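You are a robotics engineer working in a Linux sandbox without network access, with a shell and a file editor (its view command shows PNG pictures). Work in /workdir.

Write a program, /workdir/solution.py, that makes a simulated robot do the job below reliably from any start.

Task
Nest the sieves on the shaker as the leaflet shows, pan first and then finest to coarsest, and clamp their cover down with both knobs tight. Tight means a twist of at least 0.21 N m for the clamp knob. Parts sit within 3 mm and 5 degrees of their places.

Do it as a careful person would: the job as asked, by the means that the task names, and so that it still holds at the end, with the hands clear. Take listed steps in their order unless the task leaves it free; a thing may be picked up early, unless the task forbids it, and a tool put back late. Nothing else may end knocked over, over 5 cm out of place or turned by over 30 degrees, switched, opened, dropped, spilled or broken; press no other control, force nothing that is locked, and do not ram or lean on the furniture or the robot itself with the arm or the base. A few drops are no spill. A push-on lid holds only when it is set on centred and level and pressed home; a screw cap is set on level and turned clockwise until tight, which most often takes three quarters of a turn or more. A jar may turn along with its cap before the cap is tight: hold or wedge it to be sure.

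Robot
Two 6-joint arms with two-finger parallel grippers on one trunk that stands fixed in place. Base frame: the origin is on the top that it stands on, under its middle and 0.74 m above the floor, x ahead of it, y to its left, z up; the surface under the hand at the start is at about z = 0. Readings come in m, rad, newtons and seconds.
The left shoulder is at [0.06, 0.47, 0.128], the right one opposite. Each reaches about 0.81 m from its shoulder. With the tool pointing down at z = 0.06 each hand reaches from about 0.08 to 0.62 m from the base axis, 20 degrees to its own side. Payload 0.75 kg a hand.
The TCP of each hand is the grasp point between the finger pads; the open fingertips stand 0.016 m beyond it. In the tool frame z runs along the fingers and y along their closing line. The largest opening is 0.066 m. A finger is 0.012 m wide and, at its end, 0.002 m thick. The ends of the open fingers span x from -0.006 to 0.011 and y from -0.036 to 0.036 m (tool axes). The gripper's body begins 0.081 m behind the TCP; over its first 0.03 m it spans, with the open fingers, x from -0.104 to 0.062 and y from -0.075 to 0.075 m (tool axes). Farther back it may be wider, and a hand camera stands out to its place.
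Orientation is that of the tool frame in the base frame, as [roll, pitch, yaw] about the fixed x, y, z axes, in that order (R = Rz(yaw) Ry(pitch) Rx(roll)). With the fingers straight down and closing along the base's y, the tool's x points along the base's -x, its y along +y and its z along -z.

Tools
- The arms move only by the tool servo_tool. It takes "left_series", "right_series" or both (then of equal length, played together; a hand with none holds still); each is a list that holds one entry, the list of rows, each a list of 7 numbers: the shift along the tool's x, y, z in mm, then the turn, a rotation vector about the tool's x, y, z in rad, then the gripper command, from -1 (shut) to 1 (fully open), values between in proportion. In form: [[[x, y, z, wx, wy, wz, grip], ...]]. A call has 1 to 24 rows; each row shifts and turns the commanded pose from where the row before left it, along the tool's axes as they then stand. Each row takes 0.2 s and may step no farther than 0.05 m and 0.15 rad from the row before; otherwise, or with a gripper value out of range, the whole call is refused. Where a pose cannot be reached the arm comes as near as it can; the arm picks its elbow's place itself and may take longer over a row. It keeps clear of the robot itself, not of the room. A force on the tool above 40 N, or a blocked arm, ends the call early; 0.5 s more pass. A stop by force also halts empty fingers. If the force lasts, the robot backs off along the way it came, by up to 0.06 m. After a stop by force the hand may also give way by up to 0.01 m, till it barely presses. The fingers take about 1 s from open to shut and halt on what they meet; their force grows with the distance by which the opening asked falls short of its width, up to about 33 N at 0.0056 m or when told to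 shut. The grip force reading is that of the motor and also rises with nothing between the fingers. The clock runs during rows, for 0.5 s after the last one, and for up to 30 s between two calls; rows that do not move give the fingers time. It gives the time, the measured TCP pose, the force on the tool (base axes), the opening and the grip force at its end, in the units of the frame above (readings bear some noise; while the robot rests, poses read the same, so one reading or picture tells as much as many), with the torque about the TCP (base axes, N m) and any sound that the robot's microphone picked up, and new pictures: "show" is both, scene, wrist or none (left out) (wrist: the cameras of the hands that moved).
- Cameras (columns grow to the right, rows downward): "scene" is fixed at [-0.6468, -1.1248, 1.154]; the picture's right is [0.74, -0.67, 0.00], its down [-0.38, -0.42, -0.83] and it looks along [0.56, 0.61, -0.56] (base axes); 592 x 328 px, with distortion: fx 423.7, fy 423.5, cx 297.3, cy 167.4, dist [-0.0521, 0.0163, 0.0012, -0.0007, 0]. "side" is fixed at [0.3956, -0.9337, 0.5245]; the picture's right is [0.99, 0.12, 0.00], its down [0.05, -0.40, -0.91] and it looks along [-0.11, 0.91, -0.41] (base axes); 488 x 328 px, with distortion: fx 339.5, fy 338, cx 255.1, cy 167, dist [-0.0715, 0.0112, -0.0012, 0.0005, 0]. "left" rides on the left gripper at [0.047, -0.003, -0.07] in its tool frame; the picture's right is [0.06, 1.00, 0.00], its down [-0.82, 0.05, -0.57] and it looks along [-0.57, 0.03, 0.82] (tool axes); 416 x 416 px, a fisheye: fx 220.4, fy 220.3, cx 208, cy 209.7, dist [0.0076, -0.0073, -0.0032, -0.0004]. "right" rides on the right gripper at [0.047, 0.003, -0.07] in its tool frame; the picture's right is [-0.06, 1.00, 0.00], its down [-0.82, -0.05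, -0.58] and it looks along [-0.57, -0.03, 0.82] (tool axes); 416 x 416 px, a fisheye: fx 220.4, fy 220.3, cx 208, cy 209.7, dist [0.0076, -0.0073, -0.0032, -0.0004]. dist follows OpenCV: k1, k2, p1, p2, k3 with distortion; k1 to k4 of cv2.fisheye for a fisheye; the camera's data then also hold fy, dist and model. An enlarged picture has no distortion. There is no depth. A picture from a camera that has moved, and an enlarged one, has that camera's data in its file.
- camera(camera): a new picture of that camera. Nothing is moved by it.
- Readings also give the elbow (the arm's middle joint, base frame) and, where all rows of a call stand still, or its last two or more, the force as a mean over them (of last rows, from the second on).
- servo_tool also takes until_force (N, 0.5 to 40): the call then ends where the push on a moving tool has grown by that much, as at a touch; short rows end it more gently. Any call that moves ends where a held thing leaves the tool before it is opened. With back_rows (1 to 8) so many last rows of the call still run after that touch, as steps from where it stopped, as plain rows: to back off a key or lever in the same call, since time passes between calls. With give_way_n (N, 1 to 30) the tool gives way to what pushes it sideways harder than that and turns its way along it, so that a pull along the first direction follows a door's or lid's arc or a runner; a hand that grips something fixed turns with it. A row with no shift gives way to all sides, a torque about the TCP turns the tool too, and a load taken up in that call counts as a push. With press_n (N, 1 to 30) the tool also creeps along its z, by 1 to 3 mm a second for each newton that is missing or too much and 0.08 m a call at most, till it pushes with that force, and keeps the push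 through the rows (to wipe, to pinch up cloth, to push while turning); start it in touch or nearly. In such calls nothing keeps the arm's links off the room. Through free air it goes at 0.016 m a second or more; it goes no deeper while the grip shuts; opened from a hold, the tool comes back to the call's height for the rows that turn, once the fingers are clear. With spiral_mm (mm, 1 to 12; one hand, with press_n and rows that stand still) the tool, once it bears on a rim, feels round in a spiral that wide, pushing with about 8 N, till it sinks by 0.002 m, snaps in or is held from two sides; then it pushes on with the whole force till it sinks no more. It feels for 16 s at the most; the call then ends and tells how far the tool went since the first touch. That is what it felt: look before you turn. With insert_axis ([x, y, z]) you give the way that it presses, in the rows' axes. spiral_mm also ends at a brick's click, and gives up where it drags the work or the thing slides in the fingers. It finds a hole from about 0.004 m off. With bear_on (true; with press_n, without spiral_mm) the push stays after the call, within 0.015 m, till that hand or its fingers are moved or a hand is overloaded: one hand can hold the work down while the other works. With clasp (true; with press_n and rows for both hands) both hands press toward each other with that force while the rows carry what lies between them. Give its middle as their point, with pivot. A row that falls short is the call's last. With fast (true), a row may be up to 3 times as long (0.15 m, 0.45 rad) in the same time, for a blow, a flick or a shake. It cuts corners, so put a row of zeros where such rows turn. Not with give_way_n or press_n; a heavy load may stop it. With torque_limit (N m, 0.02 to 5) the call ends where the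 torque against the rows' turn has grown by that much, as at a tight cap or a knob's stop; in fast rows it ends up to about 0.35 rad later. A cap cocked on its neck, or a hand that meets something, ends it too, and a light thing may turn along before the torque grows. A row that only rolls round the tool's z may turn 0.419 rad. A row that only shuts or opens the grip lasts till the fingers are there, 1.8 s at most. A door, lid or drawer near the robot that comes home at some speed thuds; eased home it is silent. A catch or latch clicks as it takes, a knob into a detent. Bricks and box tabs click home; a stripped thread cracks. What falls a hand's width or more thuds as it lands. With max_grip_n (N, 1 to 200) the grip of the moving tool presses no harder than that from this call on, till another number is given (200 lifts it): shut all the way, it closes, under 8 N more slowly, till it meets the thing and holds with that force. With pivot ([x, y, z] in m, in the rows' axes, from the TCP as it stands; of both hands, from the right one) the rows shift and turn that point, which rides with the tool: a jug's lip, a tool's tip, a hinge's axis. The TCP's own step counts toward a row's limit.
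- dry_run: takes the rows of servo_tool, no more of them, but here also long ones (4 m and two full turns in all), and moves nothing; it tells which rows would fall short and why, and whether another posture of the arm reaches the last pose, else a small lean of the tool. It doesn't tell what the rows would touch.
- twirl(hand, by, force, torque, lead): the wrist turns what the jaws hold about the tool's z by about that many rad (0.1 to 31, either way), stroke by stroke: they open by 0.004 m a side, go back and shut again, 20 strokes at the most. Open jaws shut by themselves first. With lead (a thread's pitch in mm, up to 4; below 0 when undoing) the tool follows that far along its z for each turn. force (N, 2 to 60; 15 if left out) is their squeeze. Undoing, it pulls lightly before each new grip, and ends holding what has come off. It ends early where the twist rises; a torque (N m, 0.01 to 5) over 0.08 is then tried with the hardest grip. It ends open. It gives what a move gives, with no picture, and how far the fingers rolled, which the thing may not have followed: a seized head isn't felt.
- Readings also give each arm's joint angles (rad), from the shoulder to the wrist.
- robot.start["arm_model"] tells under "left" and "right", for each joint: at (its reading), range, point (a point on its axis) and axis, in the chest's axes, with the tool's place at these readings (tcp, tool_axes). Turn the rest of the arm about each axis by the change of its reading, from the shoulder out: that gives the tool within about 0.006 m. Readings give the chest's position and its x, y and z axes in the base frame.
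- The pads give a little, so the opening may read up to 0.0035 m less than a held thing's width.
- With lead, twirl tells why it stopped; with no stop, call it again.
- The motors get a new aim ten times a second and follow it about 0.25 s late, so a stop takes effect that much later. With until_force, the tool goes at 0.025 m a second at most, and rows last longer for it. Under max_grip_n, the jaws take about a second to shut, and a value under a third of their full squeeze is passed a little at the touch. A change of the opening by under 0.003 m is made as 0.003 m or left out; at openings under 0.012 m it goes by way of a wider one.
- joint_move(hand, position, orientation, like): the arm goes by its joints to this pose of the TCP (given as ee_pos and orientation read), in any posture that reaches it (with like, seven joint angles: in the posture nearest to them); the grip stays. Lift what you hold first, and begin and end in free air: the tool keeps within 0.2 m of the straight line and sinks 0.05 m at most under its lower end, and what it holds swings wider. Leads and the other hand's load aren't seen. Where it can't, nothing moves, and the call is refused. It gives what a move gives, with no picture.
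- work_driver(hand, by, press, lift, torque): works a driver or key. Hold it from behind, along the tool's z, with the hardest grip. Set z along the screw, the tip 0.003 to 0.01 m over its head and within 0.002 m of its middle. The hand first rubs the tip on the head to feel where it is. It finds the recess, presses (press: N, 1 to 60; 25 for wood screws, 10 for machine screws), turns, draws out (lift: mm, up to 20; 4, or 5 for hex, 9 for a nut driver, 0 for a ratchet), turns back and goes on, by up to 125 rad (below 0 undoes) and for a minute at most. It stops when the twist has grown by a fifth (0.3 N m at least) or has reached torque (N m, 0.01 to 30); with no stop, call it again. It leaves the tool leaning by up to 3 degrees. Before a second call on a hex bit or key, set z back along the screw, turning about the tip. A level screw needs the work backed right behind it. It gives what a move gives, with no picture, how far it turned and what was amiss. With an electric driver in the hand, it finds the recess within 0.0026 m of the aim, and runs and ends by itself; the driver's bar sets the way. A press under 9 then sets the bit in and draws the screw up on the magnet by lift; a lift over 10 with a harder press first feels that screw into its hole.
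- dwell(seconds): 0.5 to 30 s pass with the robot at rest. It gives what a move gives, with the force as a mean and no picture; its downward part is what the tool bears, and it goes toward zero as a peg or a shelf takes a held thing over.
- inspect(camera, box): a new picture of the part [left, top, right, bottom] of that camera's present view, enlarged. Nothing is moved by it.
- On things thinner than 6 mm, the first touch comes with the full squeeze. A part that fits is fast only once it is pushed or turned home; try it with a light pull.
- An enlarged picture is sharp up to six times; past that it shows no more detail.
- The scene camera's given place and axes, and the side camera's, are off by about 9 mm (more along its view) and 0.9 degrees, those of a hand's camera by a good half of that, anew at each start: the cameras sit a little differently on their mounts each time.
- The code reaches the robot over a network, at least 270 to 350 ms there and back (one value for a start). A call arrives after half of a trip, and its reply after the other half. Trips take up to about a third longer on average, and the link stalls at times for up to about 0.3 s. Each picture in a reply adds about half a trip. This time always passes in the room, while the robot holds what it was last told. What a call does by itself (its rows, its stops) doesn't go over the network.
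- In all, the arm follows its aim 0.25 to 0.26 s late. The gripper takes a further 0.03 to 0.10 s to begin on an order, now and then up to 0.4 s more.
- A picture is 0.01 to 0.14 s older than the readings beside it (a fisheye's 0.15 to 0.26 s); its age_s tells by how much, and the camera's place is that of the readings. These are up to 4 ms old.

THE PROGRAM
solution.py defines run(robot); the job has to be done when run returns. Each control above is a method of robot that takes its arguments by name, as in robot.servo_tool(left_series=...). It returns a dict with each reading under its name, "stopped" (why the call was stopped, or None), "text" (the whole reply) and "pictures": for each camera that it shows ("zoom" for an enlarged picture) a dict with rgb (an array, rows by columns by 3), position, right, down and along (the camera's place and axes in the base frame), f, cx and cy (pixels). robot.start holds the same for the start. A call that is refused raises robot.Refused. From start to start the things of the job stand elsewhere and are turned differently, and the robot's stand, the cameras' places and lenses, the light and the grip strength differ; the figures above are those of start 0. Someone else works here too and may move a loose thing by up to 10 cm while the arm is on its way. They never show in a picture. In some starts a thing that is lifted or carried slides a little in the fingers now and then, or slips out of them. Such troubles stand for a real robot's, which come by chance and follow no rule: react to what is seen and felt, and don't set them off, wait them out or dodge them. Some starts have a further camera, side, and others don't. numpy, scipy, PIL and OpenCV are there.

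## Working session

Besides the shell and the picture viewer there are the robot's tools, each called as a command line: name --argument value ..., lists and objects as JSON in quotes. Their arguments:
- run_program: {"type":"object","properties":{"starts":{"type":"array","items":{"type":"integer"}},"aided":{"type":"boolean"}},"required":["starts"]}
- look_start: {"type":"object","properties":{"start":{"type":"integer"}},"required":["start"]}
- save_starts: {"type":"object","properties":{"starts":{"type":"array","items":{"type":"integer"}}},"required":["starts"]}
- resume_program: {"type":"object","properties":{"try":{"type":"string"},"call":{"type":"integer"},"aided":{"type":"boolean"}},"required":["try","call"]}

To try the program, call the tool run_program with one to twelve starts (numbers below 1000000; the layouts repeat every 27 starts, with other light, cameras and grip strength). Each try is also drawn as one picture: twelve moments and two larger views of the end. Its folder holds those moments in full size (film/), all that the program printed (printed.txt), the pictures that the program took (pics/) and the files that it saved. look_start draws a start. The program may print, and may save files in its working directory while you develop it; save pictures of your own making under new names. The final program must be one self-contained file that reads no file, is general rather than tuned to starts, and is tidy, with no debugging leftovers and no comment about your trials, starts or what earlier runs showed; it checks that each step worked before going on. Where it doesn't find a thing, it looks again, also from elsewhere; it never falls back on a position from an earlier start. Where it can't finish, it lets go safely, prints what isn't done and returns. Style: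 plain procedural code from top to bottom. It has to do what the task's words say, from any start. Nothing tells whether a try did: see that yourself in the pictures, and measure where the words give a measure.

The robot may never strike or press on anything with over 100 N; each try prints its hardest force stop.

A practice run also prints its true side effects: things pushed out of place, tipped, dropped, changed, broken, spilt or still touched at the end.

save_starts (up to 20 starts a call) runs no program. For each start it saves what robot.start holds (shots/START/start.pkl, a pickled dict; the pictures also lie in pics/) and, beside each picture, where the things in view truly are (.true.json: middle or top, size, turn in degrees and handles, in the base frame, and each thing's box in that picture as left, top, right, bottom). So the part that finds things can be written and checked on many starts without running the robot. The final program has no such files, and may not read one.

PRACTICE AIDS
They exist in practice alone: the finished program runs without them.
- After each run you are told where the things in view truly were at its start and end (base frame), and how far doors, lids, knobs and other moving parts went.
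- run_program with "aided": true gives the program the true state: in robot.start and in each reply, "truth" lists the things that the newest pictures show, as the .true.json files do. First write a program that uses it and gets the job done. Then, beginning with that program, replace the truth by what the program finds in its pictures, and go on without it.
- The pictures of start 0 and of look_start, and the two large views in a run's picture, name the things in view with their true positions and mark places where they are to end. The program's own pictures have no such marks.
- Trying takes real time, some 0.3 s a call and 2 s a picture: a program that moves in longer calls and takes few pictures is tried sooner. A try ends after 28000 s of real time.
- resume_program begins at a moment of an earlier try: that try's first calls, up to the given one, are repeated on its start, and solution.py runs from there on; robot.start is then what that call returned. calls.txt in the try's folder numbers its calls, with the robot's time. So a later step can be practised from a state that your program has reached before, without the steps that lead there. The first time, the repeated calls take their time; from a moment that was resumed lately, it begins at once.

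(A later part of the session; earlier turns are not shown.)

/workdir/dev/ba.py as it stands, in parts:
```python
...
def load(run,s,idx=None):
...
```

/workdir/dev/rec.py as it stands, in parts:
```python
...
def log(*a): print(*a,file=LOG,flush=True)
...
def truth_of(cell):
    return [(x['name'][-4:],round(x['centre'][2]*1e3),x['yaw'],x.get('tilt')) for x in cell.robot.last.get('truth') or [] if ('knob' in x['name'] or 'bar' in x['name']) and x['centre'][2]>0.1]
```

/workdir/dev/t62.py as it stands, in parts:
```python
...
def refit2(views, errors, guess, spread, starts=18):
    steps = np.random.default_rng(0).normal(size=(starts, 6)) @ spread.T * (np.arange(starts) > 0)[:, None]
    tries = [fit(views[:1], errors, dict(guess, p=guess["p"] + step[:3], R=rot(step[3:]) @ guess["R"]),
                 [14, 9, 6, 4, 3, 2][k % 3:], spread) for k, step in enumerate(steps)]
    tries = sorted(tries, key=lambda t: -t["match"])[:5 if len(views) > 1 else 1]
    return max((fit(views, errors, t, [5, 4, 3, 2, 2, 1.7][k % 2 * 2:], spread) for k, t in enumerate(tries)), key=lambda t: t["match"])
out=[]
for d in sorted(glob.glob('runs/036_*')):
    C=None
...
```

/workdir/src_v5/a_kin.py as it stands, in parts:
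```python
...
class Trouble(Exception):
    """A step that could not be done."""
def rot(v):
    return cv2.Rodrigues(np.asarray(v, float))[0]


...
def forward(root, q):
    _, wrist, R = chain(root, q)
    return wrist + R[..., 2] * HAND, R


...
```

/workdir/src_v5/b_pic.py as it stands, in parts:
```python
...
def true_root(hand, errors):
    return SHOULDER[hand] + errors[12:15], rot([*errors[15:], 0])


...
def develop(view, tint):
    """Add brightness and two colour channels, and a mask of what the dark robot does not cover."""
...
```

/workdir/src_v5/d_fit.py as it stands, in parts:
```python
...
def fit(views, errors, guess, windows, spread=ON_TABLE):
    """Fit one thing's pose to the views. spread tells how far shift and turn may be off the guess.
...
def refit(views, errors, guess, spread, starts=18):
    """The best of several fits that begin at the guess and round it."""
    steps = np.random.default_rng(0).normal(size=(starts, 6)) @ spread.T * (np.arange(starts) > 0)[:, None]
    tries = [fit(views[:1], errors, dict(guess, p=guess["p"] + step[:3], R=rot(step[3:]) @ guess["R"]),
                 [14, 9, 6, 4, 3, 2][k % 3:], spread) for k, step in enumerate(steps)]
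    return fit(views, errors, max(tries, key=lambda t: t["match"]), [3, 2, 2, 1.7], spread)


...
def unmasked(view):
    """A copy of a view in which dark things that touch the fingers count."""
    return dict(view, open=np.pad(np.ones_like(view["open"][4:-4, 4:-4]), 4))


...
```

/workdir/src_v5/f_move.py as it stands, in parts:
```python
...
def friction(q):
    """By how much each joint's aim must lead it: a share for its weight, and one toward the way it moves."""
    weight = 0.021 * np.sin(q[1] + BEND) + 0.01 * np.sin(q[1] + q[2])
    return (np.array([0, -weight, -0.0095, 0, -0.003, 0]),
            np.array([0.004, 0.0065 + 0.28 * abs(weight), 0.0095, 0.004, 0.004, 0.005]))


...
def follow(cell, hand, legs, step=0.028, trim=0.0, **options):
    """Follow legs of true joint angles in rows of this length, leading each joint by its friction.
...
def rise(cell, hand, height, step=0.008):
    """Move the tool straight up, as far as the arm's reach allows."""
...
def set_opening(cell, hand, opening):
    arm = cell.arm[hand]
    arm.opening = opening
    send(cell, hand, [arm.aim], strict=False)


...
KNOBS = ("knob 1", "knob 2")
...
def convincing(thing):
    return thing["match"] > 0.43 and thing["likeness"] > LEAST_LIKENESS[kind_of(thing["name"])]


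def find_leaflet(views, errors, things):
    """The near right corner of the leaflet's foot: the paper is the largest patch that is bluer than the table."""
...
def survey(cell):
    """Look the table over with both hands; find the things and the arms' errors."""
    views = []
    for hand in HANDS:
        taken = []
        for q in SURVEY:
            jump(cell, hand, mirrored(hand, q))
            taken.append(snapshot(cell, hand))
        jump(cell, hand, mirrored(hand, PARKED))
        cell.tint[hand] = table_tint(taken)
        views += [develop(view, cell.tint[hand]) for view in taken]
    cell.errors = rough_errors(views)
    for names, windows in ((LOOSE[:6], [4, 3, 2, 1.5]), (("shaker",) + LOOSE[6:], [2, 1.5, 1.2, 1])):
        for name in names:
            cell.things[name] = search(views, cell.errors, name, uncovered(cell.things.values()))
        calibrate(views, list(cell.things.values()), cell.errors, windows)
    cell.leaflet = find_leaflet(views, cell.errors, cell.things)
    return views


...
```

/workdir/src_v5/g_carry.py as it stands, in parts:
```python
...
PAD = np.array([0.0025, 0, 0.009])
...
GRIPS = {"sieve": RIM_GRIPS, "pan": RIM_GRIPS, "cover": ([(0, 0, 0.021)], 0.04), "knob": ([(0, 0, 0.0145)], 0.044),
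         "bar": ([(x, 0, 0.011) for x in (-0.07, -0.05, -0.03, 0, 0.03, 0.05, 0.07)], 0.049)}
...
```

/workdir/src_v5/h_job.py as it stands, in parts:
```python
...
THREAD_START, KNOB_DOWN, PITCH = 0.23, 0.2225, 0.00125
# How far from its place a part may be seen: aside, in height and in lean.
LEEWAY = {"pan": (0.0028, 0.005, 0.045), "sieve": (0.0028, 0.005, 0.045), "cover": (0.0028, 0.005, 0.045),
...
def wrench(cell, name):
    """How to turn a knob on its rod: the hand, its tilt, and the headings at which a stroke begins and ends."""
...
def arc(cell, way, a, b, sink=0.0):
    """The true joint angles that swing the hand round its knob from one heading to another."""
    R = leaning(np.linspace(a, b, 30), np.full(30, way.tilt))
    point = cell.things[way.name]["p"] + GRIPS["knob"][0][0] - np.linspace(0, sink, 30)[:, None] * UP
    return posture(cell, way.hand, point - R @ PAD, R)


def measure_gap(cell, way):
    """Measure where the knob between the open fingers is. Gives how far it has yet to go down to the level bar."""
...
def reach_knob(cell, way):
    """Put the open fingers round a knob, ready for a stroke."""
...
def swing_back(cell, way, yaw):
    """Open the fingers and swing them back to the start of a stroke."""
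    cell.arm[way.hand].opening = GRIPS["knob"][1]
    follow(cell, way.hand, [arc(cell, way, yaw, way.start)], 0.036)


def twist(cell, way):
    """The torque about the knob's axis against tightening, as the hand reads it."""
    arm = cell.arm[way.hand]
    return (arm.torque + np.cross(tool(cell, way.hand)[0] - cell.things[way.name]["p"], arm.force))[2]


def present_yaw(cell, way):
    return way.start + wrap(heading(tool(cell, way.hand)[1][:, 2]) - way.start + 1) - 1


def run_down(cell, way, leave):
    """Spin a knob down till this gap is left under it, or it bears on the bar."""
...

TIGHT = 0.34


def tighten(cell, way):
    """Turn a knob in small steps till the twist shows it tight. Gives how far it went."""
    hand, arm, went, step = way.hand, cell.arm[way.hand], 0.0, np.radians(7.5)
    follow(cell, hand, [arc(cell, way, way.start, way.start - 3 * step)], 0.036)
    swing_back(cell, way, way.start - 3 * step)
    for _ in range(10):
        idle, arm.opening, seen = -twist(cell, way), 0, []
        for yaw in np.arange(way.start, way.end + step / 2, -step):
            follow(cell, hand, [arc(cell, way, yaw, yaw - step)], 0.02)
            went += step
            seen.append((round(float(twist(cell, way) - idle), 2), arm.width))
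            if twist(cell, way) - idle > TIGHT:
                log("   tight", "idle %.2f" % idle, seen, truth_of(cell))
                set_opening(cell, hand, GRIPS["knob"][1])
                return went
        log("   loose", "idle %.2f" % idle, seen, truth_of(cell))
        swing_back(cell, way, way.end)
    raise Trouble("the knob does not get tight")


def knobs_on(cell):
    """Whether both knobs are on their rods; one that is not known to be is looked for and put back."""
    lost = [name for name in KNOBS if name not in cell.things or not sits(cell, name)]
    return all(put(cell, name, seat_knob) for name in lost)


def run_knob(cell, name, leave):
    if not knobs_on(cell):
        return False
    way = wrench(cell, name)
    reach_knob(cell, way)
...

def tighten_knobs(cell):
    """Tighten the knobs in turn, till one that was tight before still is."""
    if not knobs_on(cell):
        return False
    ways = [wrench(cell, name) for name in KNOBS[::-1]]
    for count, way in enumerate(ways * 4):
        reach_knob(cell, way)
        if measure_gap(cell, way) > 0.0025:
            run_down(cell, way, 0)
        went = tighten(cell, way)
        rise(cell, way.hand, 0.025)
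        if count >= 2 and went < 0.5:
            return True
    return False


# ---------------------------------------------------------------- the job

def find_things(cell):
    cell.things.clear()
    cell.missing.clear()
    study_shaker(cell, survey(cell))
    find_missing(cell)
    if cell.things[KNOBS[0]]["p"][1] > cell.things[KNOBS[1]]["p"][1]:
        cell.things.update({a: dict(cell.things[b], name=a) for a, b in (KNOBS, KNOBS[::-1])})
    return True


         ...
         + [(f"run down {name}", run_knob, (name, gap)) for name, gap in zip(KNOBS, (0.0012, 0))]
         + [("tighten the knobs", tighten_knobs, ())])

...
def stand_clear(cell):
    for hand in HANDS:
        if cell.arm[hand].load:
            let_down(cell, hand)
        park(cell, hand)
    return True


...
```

```bash
cd /workdir; python - <<'E'
def sub(f,a,b,n=1):
    s=open(f).read();assert s.count(a)>=1,(f,a);open(f,'w').write(s.replace(a,b) if n==0 else s.replace(a,b,n))
h='src/h_job.py';d='src/d_fit.py';f='src/f_move.py'
s=open(h).read();a=s.index('TIGHT = 0.34');b=s.index('def knobs_on')
s=s[:a]+'''def tighten(cell, way):
    """Turn a knob in small steps till the twist leaps at its stop, or has long been well over what is asked.

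    A first stroke with open fingers shows how much of the twist is the arm's own friction."""
    yaws = np.arange(way.start, way.end - 0.01, -np.radians(7.5))

    def stroke():
        for a, b in zip(yaws, yaws[1:]):
            follow(cell, way.hand, [arc(cell, way, a, b)], 0.02)
            yield twist(cell, way)

    swing_back(cell, way, way.start)
    idle, firm = np.mean(list(stroke())), 0
    for _ in range(200 // len(yaws)):
        swing_back(cell, way, way.end)
        cell.arm[way.hand].opening, before, seen = 0, 0, []
        for reading in stroke():
            torque = reading - idle
            firm += torque > FIRM
            seen.append((round(float(torque), 2), cell.arm[way.hand].width))
            if torque > max(AT_STOP, before + 0.12) or firm > 36:
                log("   tight", "idle %.2f" % idle, seen, truth_of(cell))
                set_opening(cell, way.hand, GRIPS["knob"][1])
                return
            before = torque
        log("   loose", "idle %.2f" % idle, seen, truth_of(cell))
    raise Trouble("the knob does not get tight")


'''+s[b:]
a=s.index('def tighten_knobs');b=s.index('# ---------------------------------------------------------------- the job')
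s=s[:a]+'''def tighten_knob(cell, name):
    if not knobs_on(cell):
        return False
    way = wrench(cell, name)
    reach_knob(cell, way)
    if measure_gap(cell, way) > 0.0025:
        run_down(cell, way, 0)
    tighten(cell, way)
    swing_back(cell, way, present_yaw(cell, way))
    gap = measure_gap(cell, way)
    rise(cell, way.hand, 0.025)
    if gap > 0.003:
        raise Trouble("the knob has stuck above the bar")
    return True


'''+s[b:]
open(h,'w').write(s)
sub(h,'''         + [("tighten the knobs", tighten_knobs, ())])''','''         + [(f"tighten {name}", tighten_knob, (name,)) for name in KNOBS[::-1]]
         + [(f"try {KNOBS[1]} again", tighten_knob, (KNOBS[1],))])''')
sub(h,'''# How far from its place''','''# Twists in N m: one safely over what is asked, and one that a knob gives only at its stop.
FIRM, AT_STOP = 0.28, 0.42
# How far from its place''')
sub(d,'''    return fit(views, errors, max(tries, key=lambda t: t["match"]), [3, 2, 2, 1.7], spread)
''','''    tries = sorted(tries, key=lambda t: -t["match"])[:5 if len(views) > 1 else 1]
    finals = [fit(views, errors, thing, [5, 4] * (k % 2) + [3, 2, 2, 1.7], spread) for k, thing in enumerate(tries)]
    return max(finals, key=lambda t: t["match"])
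''')
sub(h,'''def find_things(cell):
    cell.things.clear()''','''def find_things(cell):
    stand_clear(cell)
    cell.things.clear()''')
sub(f,'''    cell.leaflet = find_leaflet(views, cell.errors, cell.things)
''','''    if not convincing(cell.things["shaker"]):
        raise Trouble("the shaker was not found")
    cell.leaflet = find_leaflet(views, cell.errors, cell.things)
''')
E
cat > dev/t65.py <<'E'
exec(open('/workdir/dev/env.py').read())
d='runs/036_start34';v,th,err,tint=pickle.load(open(f'{d}/k055.pkl','rb'));w=pickle.load(open(f'{d}/k054.pkl','rb'))[0]
V=[unmasked(develop(x,tint[x['hand']])) for x in (w,v)];t=th[0]
g=dict(t,p=t['p']-[-0.0009,0.002,0.0002],R=rot(-np.radians([3.5,1.5,0.1]))@t['R'])
p,R=forward(true_root(v['hand'],err[v['hand']]),v['q']+err[v['hand']][:6]);lever=g['p']-p-R@PAD;turns=R*[0.025,0.06,0.025]
S=np.block([[R*[0.0025,0.0012,0.0025],np.cross(turns.T,lever).T],[np.zeros((3,3)),turns]])
a=refit(V,err,g,S);print(a['match'],(a['p']-g['p'])*1e3,w['q'],v['q'],w['age_s'],v['age_s'])
for x in V: a=refit([x],err,g,S);print(a['match'],(a['p']-g['p'])*1e3)
E
python dev/t65.py; python dev/sh.py runs/036_start34 372 378
```

```text
0.4880025078247004 [1.0359 0.8669 1.9148] [ 0.3225 -0.0968  2.3639  0.6442  0.7888 -1.671 ] [ 0.3224 -0.1022  2.3632  0.6424  0.7855 -1.6645] 0.247 0.232
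0.822664003222665 [ 0.166   1.3773 -0.4538]
0.8220940662338563 [1.0616 0.8256 1.9419]
372 servo_tool right 2 {} 728.4 [0.3115, -0.2944, 0.0216] [3.9, -0.5, 5.5] [0.02, 0.18, 0.04] 0.0283 32.8 {"right joints allow a turn about the tool's z of": [4.887, -1.222]}
373 servo_tool right 5 {} 730.2 [0.3143, -0.296, 0.062] [-0.2, -1.2, -6.2] [0.03, -0.1, -0.01] 0.0283 33.0 {"right joints allow a turn about the tool's z of": [4.712, -1.396]}
374 dwell right 0 {'seconds': 0.5} 731.7 [0.3148, -0.2955, 0.0626] [1.0, -0.8, -5.6] [0.02, -0.09, -0.01] 0.0283 33.2 {}
375 camera right 0 {'camera': 'right'} None None None None None None {'taken': ''}
376 inspect right 0 {'camera': 'right', 'box': [157, 124, 269, 236]} None None None None None None {'3.45 times; it has an f, cx and cy of its own': ''}
377 dwell right 0 {'seconds': 1.0} 735.2 [0.3161, -0.2957, 0.0644] [3.5, 0.0, -4.2] [0.05, 0.07, 0.09] 0.0283 32.9 {}
```

```bash
cd /workdir; ls; cat b.sh; wc -l src/*.py dev/*.py; cat src/h_job.py
```

```text
__pycache__
b.sh
dev
l.sh
pics
runs
shots
solution.py
src
src_v1
src_v2
src_v3
src_v4
src_v5
start0
v
#!/bin/bash
cd /workdir; cat src/*.py dev/rec.py dev/$1.py > solution.py; python -m py_compile solution.py
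    97 src/a_kin.py
    86 src/b_pic.py
   120 src/c_find.py
   234 src/d_fit.py
   187 src/e_room.py
   323 src/f_move.py
   278 src/g_carry.py
   433 src/h_job.py
   123 dev/ba.py
    15 dev/base0.py
    88 dev/base1.py
    79 dev/base2.py
    18 dev/body.py
    27 dev/cal.py
    19 dev/e10.py
    19 dev/e11.py
    10 dev/e12.py
     4 dev/e20.py
    18 dev/e21.py
     9 dev/e22.py
    13 dev/e23.py
     8 dev/e24.py
    16 dev/e25.py
    16 dev/e26.py
    17 dev/e27.py
    21 dev/e28.py
    23 dev/e29.py
    18 dev/e30.py
    18 dev/e31.py
    44 dev/e9.py
    39 dev/env.py
     2 dev/full.py
    10 dev/keys.py
    52 dev/kin.py
     8 dev/ks.py
    68 dev/rec.py
    11 dev/sh.py
    14 dev/sheet.py
    15 dev/slips.py
    26 dev/t1.py
     8 dev/t10.py
    16 dev/t11.py
    32 dev/t12.py
    11 dev/t13.py
    10 dev/t14.py
    22 dev/t15.py
    46 dev/t16.py
     7 dev/t2.py
     5 dev/t20.py
    10 dev/t21.py
     8 dev/t22.py
    17 dev/t23.py
     8 dev/t24.py
    15 dev/t25.py
    16 dev/t26.py
     4 dev/t27.py
    12 dev/t28.py
    21 dev/t29.py
    14 dev/t3.py
    33 dev/t30.py
    39 dev/t31.py
     8 dev/t32.py
    11 dev/t33.py
    24 dev/t34.py
     5 dev/t4.py
    14 dev/t40.py
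    22 dev/t41.py
    20 dev/t42.py
    11 dev/t43.py
     6 dev/t44.py
    23 dev/t45.py
    20 dev/t46.py
    15 dev/t47.py
    21 dev/t48.py
    12 dev/t49.py
    35 dev/t5.py
    16 dev/t50.py
     8 dev/t51.py
    14 dev/t52.py
    26 dev/t53.py
    27 dev/t54.py
    43 dev/t55.py
     6 dev/t56.py
    50 dev/t57.py
     8 dev/t58.py
    18 dev/t59.py
    17 dev/t6.py
     8 dev/t60.py
     7 dev/t61.py
    24 dev/t62.py
    18 dev/t63.py
    12 dev/t64.py
     8 dev/t65.py
    48 dev/t7.py
    15 dev/t8.py
    58 dev/t9.py
     7 dev/tr.py
   108 dev/vis1.py
    13 dev/x1.py
    23 dev/x2.py
    12 dev/x_bar.py
  3821 total
# ---------------------------------------------------------------- the nest

NEST = ("pan",) + SIEVES + ("cover",)
# The height of each part's bottom above the table when it is in place.
LEVEL = dict(zip(NEST, 0.0655 + 0.022 * np.arange(7) + [0, 0, 0, 0, 0, 0, 0.004]), bar=0.2105)
THREAD_START, KNOB_DOWN, PITCH = 0.23, 0.2225, 0.00125
# Twists in N m: one safely over what is asked, and one that a knob gives only at its stop.
FIRM, AT_STOP = 0.28, 0.42
# How far from its place a part may be seen: aside, in height and in lean.
LEEWAY = {"pan": (0.0028, 0.005, 0.045), "sieve": (0.0028, 0.005, 0.045), "cover": (0.0028, 0.005, 0.045),
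          "bar": (0.006, 0.006, 0.13), "knob": (0.008, 0.006, 0.25)}


def place_of(cell, name):
    """The pose at which a part is to be let go."""
    shaker = cell.things["shaker"]
    if name in KNOBS:
        return shaker["p"] + shaker["R"] @ [0, (2 * KNOBS.index(name) - 1) * ROD_APART, THREAD_START], shaker["R"]
    return shaker["p"] + LEVEL[name] * UP, shaker["R"] @ rz(np.pi / 2)


def sits(cell, name):
    """Whether a part was seen in its place. If so, it is noted as level there."""
    thing, (p, R) = cell.things[name], place_of(cell, name)
    off = thing["p"] - p
    if off[2] < -0.012 or (np.array([np.linalg.norm(off[:2]), off[2], lean(thing)]) > LEEWAY[kind_of(name)]).any():
        return False
    thing.update(p=p + off * [name in NEST, name in NEST, name in KNOBS and off[2] < -0.004], R=R)
    return True


def let_go(cell, hand):
    """Let go of a part on the shaker and look at it. Tells whether it sits right."""
    name = cell.arm[hand].load["name"]
    release(cell, hand)
    set_opening(cell, hand, OPEN)
    view = snapshot(cell, hand)
    seen = refit([view], cell.errors, cell.things[name], UNSURE)
    log("   placed", name, ((seen["p"] - place_of(cell, name)[0]) * 1e3).round(1), "lean %.1f" % np.degrees(lean(seen)), round(seen["match"], 2), seen["count"])
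    keep(cell, [view], [seen])
    if seen["match"] < SEEN:
        forget(cell, name)
        return False
    cell.things[name] = seen
    return sits(cell, name)


def seat_in_nest(cell, hand, goal):
    """Lower a part into the one below, aimed by what the same picture shows of both, and centre it on the shaker."""
    name = cell.arm[hand].load["name"]
    below = cell.things[(("shaker",) + NEST)[NEST.index(name)]]
    middle, R = carry(cell, hand, goal, 0.028)
    for attempt in range(5):
        view = hidden_by(measure_load(cell, hand), cell.errors, load_pose(cell, hand))
        seen = refit([view], cell.errors, below, np.diag([0.002, 0.002, 0.0015, 1e-4, 1e-4, 1e-4]), 6)
        shift = (seen["p"] - below["p"]) * (seen["match"] > 0.35)
        mouth = np.append((below["p"] + shift)[:2], middle[2] + shift[2])
        inward = (middle + shift / 2 - mouth) * [1, 1, 0]
        inward /= max(1, np.linalg.norm(inward) / 0.0015)
        stray = cell.random.normal(size=3) * [0.0006, 0.0006, 0] * min(attempt, 2)
        log("   below", (shift * 1e3).round(1), round(seen["match"], 2), seen["count"], "mouth", ((mouth - middle) * 1e3).round(1), "inward", (inward * 1e3).round(1))
        lower_to(cell, hand, mouth + inward / 3 + stray + 0.0125 * UP, R, 0.005, 0.0009)
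        log("   above", ((load_pose(cell, hand)["p"] - mouth) * 1e3).round(1))
        lower_to(cell, hand, mouth + inward + 0.002 * UP, R, 0.003)
        measure_load(cell, hand)
        log("   down", ((load_pose(cell, hand)["p"] - mouth) * 1e3).round(1), "lean %.1f" % np.degrees(lean(load_pose(cell, hand))), cell.arm[hand].force)
        if load_pose(cell, hand)["p"][2] < mouth[2] + 0.0075:
            lower_to(cell, hand, mouth + inward + 0.0015 * UP, R, 0.003, 0.0008, height=0.0013)
        log("   centred", ((load_pose(cell, hand)["p"] - mouth) * 1e3).round(1))
        if load_pose(cell, hand)["p"][2] < mouth[2] + (0.003 if name == "cover" else 0.004):
            return let_go(cell, hand)
        rise(cell, hand, 0.022)
    raise Trouble(f"the {name} does not go into the nest")


# ---------------------------------------------------------------- the clamp

def rub(cell, hand, radius):
    """Rub the load round in a level spiral, twisting it a little, so that a hole that bears on its rod can find it."""
    arm, share = cell.arm[hand], np.linspace(0, 1, 25)[1:-1]
    a, swell = 6 * np.pi * share + cell.random.uniform(0, 7), radius * np.minimum(0.3 + share, 6 - 6 * share).clip(0, 1)
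    (p, R), middle = tool(cell, hand), load_pose(cell, hand)["p"]
    turns, shifts = rz(4 * swell * np.sin(1.7 * a)), rz(a)[..., 0] * swell[:, None]
    changes = posture(cell, hand, middle + shifts + turns @ (p - middle), turns @ R) - joints(cell, hand)
    leads = friction(arm.q)[1] * (np.sign(np.diff(changes, axis=0, prepend=0)) - arm.side) * [0.6, 0, 0, 0.6, 0.6, 0.6]
    send(cell, hand, [*(arm.aim + changes + leads), arm.aim])


def depths(cell, hand):
    """How far the load's highest and lowest hole have gone down over the rods."""
    load = load_pose(cell, hand)
    if load["name"] in NEST or np.linalg.norm((load["p"] - place_of(cell, load["name"])[0])[:2]) > 0.009:
        return 0, 0
    slant = (load["name"] == "bar") * ROD_APART * abs(load["R"][2, 0])
    log("   rods: off", ((load["p"] - place_of(cell, load["name"])[0])[:2] * 1e3).round(1), "depth %.1f slant %.1f" % ((ROD_TOP - load["p"][2]) * 1e3, slant * 1e3), truth_of(cell))
    return ROD_TOP - load["p"][2] - slant, ROD_TOP - load["p"][2] + slant


def thread_on(cell, hand, aim, R):
    """Thread the load over the rods and down to this point. If no hole finds its rod, lift it again.

    It is not pushed down till all holes are on, since the bar would wedge on one rod alone."""
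    top = np.append(aim[:2], ROD_TOP)
    lower_to(cell, hand, top + 0.003 * UP, R, 0.003, 0.0009, lean=0.018)
    log("   above", ((load_pose(cell, hand)["p"] - top) * 1e3).round(1))
    lower_to(cell, hand, top - 0.0115 * UP, R, 0.003)
    for radius in (0.004, 0.004, 0.005, None):
        measure_load(cell, hand)
        least, most = depths(cell, hand)
        if least > 0.003:
            lower_to(cell, hand, np.append(load_pose(cell, hand)["p"][:2], aim[2] - 0.001), R, 0.003)
            log("   down", ((load_pose(cell, hand)["p"] - aim) * 1e3).round(1))
            return True
        if not radius or most > 0.018:
            break
        rub(cell, hand, radius)
    if most < 0.004:
        lower_to(cell, hand, np.append(load_pose(cell, hand)["p"][:2], ROD_TOP + 0.011), R, 0.003)
    return most >= 0.004


def seat_bar(cell, hand, goal):
    """Thread the bar over both rods and down onto the cover."""
    p, R = carry(cell, hand, goal, hover("bar", goal[0]))
    for _ in range(3):
        measure_load(cell, hand)
        if thread_on(cell, hand, p, R):
            return let_go(cell, hand)
    raise Trouble("the bar does not go over the rods")


def bar_shift(cell, view, point):
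    """By how much a view shows a point that is fixed to the bar off its known place."""
    bar = cell.things["bar"]
    seen = refit([view], cell.errors, bar, np.diag([0.002, 0.002, 0.002, 0.01, 0.01, 0.005]), 6)
    shift = seen["p"] + seen["R"] @ bar["R"].T @ (point - bar["p"]) - point
    log("   bar", (shift * 1e3).round(1), round(seen["match"], 2), seen["count"])
    keep(cell, [view], [seen])
    return shift * (seen["match"] > 0.35)


def seat_knob(cell, hand, goal):
    """Slide a knob over its rod, down to where the thread begins."""
    p, R = carry(cell, hand, goal, hover("knob", goal[0]))
    lower_to(cell, hand, np.append(p[:2], ROD_TOP + 0.012), R, 0.005)
    for trust in (0.5, 0, 1, 0.5):
        view = hidden_by(measure_load(cell, hand), cell.errors, load_pose(cell, hand))
        if thread_on(cell, hand, p + trust * bar_shift(cell, view, p), R):
            return let_go(cell, hand)
    raise Trouble("the knob does not go over its rod")


def wrench(cell, name):
    """How to turn a knob on its rod: the hand, its tilt, and the headings at which a stroke begins and ends."""
    yaws, best = np.radians(np.arange(0, 360, 5)), (0,)
    for hand in HANDS:
        for tilt in TILTS[TILTS > 0.3]:
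            R = leaning(yaws, tilt + 0 * yaws)
            point = np.append(cell.things[name]["p"][:2], LEVEL["bar"] + 0.012) + GRIPS["knob"][0][0]
            merits = ease(cell, hand, name, point - R @ PAD, R, 0.012) * (1 - 0.8 * abs(tilt - 0.55))
            for steps in (9, 18, 27):
                worst = np.min([np.roll(merits, k) for k in range(steps + 1)], 0)
                merit = worst.max() * steps ** 0.8
                if merit > best[0]:
                    best = merit, hand, tilt, yaws[worst.argmax()], yaws[worst.argmax()] - yaws[steps]
    if best[0] <= 0:
        raise Trouble("the knob is out of reach")
    log("wrench", name, best[:2], np.degrees(best[2:]), "call", cell.robot.n)
    return SimpleNamespace(name=name, **dict(zip(("hand", "tilt", "start", "end"), best[1:])))


def arc(cell, way, a, b, sink=0.0):
    """The true joint angles that swing the hand round its knob from one heading to another."""
    R = leaning(np.linspace(a, b, 30), np.full(30, way.tilt))
    point = cell.things[way.name]["p"] + GRIPS["knob"][0][0] - np.linspace(0, sink, 30)[:, None] * UP
    return posture(cell, way.hand, point - R @ PAD, R)


def measure_gap(cell, way):
    """Measure where the knob between the open fingers is. Gives how far it has yet to go down to the level bar."""
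    view, knob = snapshot(cell, way.hand), cell.things[way.name]
    views = [unmasked(view), unmasked(close_up(cell, view, knob["p"] + 0.012 * UP, 0.026))]
    seen = refit(views, cell.errors, knob, np.diag([0.002, 0.002, 0.003, 0.004, 0.004, 1e-4]))
    keep(cell, views[1:], [seen])
    log("   gap %.2f" % ((seen["p"][2] - KNOB_DOWN) * 1e3), ((seen["p"] - cell.things["shaker"]["p"]) * 1e3).round(1), round(seen["match"], 2))
    if seen["match"] < SEEN:
        forget(cell, way.name)
        raise Trouble("the knob is not seen on its rod")
    knob["p"] = seen["p"]
    return seen["p"][2] - KNOB_DOWN


def reach_knob(cell, way):
    """Put the open fingers round a knob, ready for a stroke."""
    hand, arm = way.hand, cell.arm[way.hand]
    p, R = forward(root_of(cell, hand), arc(cell, way, way.start, way.start)[0])
    arm.opening = OPEN
    travel(cell, hand, posture(cell, hand, p + 0.022 * UP, R))
    line(cell, hand, p, R, 0.006)


def swing_back(cell, way, yaw):
    """Open the fingers and swing them back to the start of a stroke."""
    cell.arm[way.hand].opening = GRIPS["knob"][1]
    follow(cell, way.hand, [arc(cell, way, yaw, way.start)], 0.036)


def twist(cell, way):
    """The torque about the knob's axis against tightening, as the hand reads it."""
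    arm = cell.arm[way.hand]
    return (arm.torque + np.cross(tool(cell, way.hand)[0] - cell.things[way.name]["p"], arm.force))[2]


def present_yaw(cell, way):
    return way.start + wrap(heading(tool(cell, way.hand)[1][:, 2]) - way.start + 1) - 1


def run_down(cell, way, leave):
    """Spin a knob down till this gap is left under it, or it bears on the bar."""
    hand, arm, stroke = way.hand, cell.arm[way.hand], way.start - way.end
    drop, gap, stops = PITCH * stroke / (2 * np.pi), measure_gap(cell, way), 0
    for _ in range(12):
        count = min(int((gap - leave) / drop + 0.5), int(0.003 / drop))
        if count <= 0:
            return
        swing_back(cell, way, way.start)
        for _ in range(count):
            arm.opening = 0
            free = follow(cell, hand, [arc(cell, way, way.start, way.end, 0.002)], 0.036, strict=False, torque_limit=0.3)
            log("      stroke", free, "%.2f" % twist(cell, way), arm.width, truth_of(cell))
            if not free:
                set_opening(cell, hand, GRIPS["knob"][1])
            swing_back(cell, way, present_yaw(cell, way))
            if not free:
                break
            cell.things[way.name]["p"] = cell.things[way.name]["p"] - drop * UP
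        gap, stops = measure_gap(cell, way), 0 if free else stops + 1
        if not free and gap < 0.001 * stops:
            return
    raise Trouble("the knob does not run down its thread")


def tighten(cell, way):
    """Turn a knob in small steps till the twist leaps at its stop, or has long been well over what is asked.

    A first stroke with open fingers shows how much of the twist is the arm's own friction."""
    yaws = np.arange(way.start, way.end - 0.01, -np.radians(7.5))

    def stroke():
        for a, b in zip(yaws, yaws[1:]):
            follow(cell, way.hand, [arc(cell, way, a, b)], 0.02)
            yield twist(cell, way)

    swing_back(cell, way, way.start)
    idle, firm = np.mean(list(stroke())), 0
    for _ in range(200 // len(yaws)):
        swing_back(cell, way, way.end)
        cell.arm[way.hand].opening, before, seen = 0, 0, []
        for reading in stroke():
            torque = reading - idle
            firm += torque > FIRM
            seen.append((round(float(torque), 2), cell.arm[way.hand].width))
            if torque > max(AT_STOP, before + 0.12) or firm > 36:
                log("   tight", "idle %.2f" % idle, seen, truth_of(cell))
                set_opening(cell, way.hand, GRIPS["knob"][1])
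                return
            before = torque
        log("   loose", "idle %.2f" % idle, seen, truth_of(cell))
    raise Trouble("the knob does not get tight")


def knobs_on(cell):
    """Whether both knobs are on their rods; one that is not known to be is looked for and put back."""
    lost = [name for name in KNOBS if name not in cell.things or not sits(cell, name)]
    return all(put(cell, name, seat_knob) for name in lost)


def run_knob(cell, name, leave):
    if not knobs_on(cell):
        return False
    way = wrench(cell, name)
    reach_knob(cell, way)
    run_down(cell, way, leave)
    rise(cell, way.hand, 0.025)
    return True


def tighten_knob(cell, name):
    if not knobs_on(cell):
        return False
    way = wrench(cell, name)
    reach_knob(cell, way)
    if measure_gap(cell, way) > 0.0025:
        run_down(cell, way, 0)
    tighten(cell, way)
    swing_back(cell, way, present_yaw(cell, way))
    gap = measure_gap(cell, way)
    rise(cell, way.hand, 0.025)
    if gap > 0.003:
        raise Trouble("the knob has stuck above the bar")
    return True


# ---------------------------------------------------------------- the job

def find_things(cell):
    stand_clear(cell)
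    cell.things.clear()
    cell.missing.clear()
    study_shaker(cell, survey(cell))
    find_missing(cell)
    if cell.things[KNOBS[0]]["p"][1] > cell.things[KNOBS[1]]["p"][1]:
        cell.things.update({a: dict(cell.things[b], name=a) for a, b in (KNOBS, KNOBS[::-1])})
    return True


def fetch_clamp(cell):
    """Move the bar or a knob into the open now if it would be hard to get at with the nest in place."""
    find_missing(cell)
    later = SimpleNamespace(**dict(vars(cell), things={"shaker": cell.things["shaker"]}))
    for name in ("red", "bar"):
        later.things[name] = dict(zip(("p", "R"), place_of(cell, name)))
    for name in KNOBS + ("bar",):
        there = pose(cell.things[name])
        if access(later, name, there).max() < 0.004 and access(cell, name, there).max() > 0:
            move_aside(cell, name, cell.things["shaker"]["p"])
    return True


def put(cell, name, seat):
    """Take a part toward its place; seat does the last of it. Tells whether the part then sits right."""
    find_missing(cell)
    goal = place_of(cell, name)
    if np.linalg.norm(cell.things[name]["p"] - goal[0]) < 0.03:
        cell.things[name] = look_round(cell, name, cell.things[name]) or cell.things[name]
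        if sits(cell, name):
            return True
    culprit = in_the_way(cell, name)
    if culprit:
        log("in the way", culprit)
        move_aside(cell, culprit, cell.things[name]["p"])
    hand, hold, stop = plan(cell, name, goal)
    pick(cell, hand, name, hold)
    if stop:
        set_down(cell, hand, stop)
        return False
    return seat(cell, hand, goal)


# The first knob stops short of the bar, since one knob alone would tip it.
STEPS = ([("find the parts", find_things, ()), ("get the clamp within reach", fetch_clamp, ())]
         + [(f"nest the {name}", put, (name, seat_in_nest)) for name in NEST]
         + [("lay the bar", put, ("bar", seat_bar))] + [(f"put on {name}", put, (name, seat_knob)) for name in KNOBS]
         + [(f"run down {name}", run_knob, (name, gap)) for name, gap in zip(KNOBS, (0.0012, 0))]
         + [(f"tighten {name}", tighten_knob, (name,)) for name in KNOBS[::-1]]
         + [(f"try {KNOBS[1]} again", tighten_knob, (KNOBS[1],))])


def recover(cell):
    """Get the hand that is out empty and clear of the things round it."""
    for hand, arm in cell.arm.items():
        if arm.parked:
            continue
        note(cell, cell.robot.dwell(seconds=1.0))
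        if arm.load and arm.width < EMPTY:
            name = arm.load["name"]
            cell.things[name], arm.load = load_pose(cell, hand), None
            forget(cell, name)
        if not arm.load:
            set_opening(cell, hand, max(arm.opening, min(arm.width + 0.02, OPEN)))
            rise(cell, hand, 0.04)
            arm.opening = OPEN
        elif depths(cell, hand)[1] > 0.004:
            release(cell, hand)
        else:
            rise(cell, hand, 0.03)
            unload(cell, hand)


def insist(cell, tries, step, *arguments):
    """Try a step till it tells that it is done; after trouble, get clear first. Gives what is still amiss, if any."""
    amiss, troubled = "it did not come right", False
    for _ in range(tries):
        try:
            if troubled:
                recover(cell)
                troubled = False
            if step(cell, *arguments):
                return None
        except (Trouble, cell.robot.Refused) as trouble:
            log("TROUBLE", trouble, "call", cell.robot.n)
            amiss, troubled = str(trouble), True
    return amiss


def empty_hands(cell):
    if any(arm.load or arm.opening < OPEN for arm in cell.arm.values()):
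        recover(cell)
    return True


def stand_clear(cell):
    for hand in HANDS:
        if cell.arm[hand].load:
            let_down(cell, hand)
        park(cell, hand)
    return True


def new_cell(robot):
    """All that is known about the robot and the things round it."""
    cell = SimpleNamespace(robot=robot, things={}, missing={}, tint={}, random=np.random.default_rng(0),
                           caution=0.0, errors={hand: np.zeros(ERRORS) for hand in HANDS},
                           mount={hand: camera_mount(robot.start, hand) for hand in HANDS},
                           arm={hand: SimpleNamespace(opening=OPEN, sent=OPEN, load=None, lost=True, parked=True)
                                for hand in HANDS})
    note(cell, robot.start)
    return cell


def work(cell, first=0):
    for k, (title, step, arguments) in list(enumerate(STEPS))[first:]:
        amiss = insist(cell, 8, step, *arguments)
        if amiss:
            print(f"Not done: {', '.join(entry[0] for entry in STEPS[k:])} ({amiss}).")
            break
        save(cell, k)
    else:
        print("The nest is clamped and both knobs are tight.")
    insist(cell, 4, empty_hands)
    amiss = insist(cell, 5, stand_clear)
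    if amiss:
        print(f"Not done: take the hands clear ({amiss}).")
```

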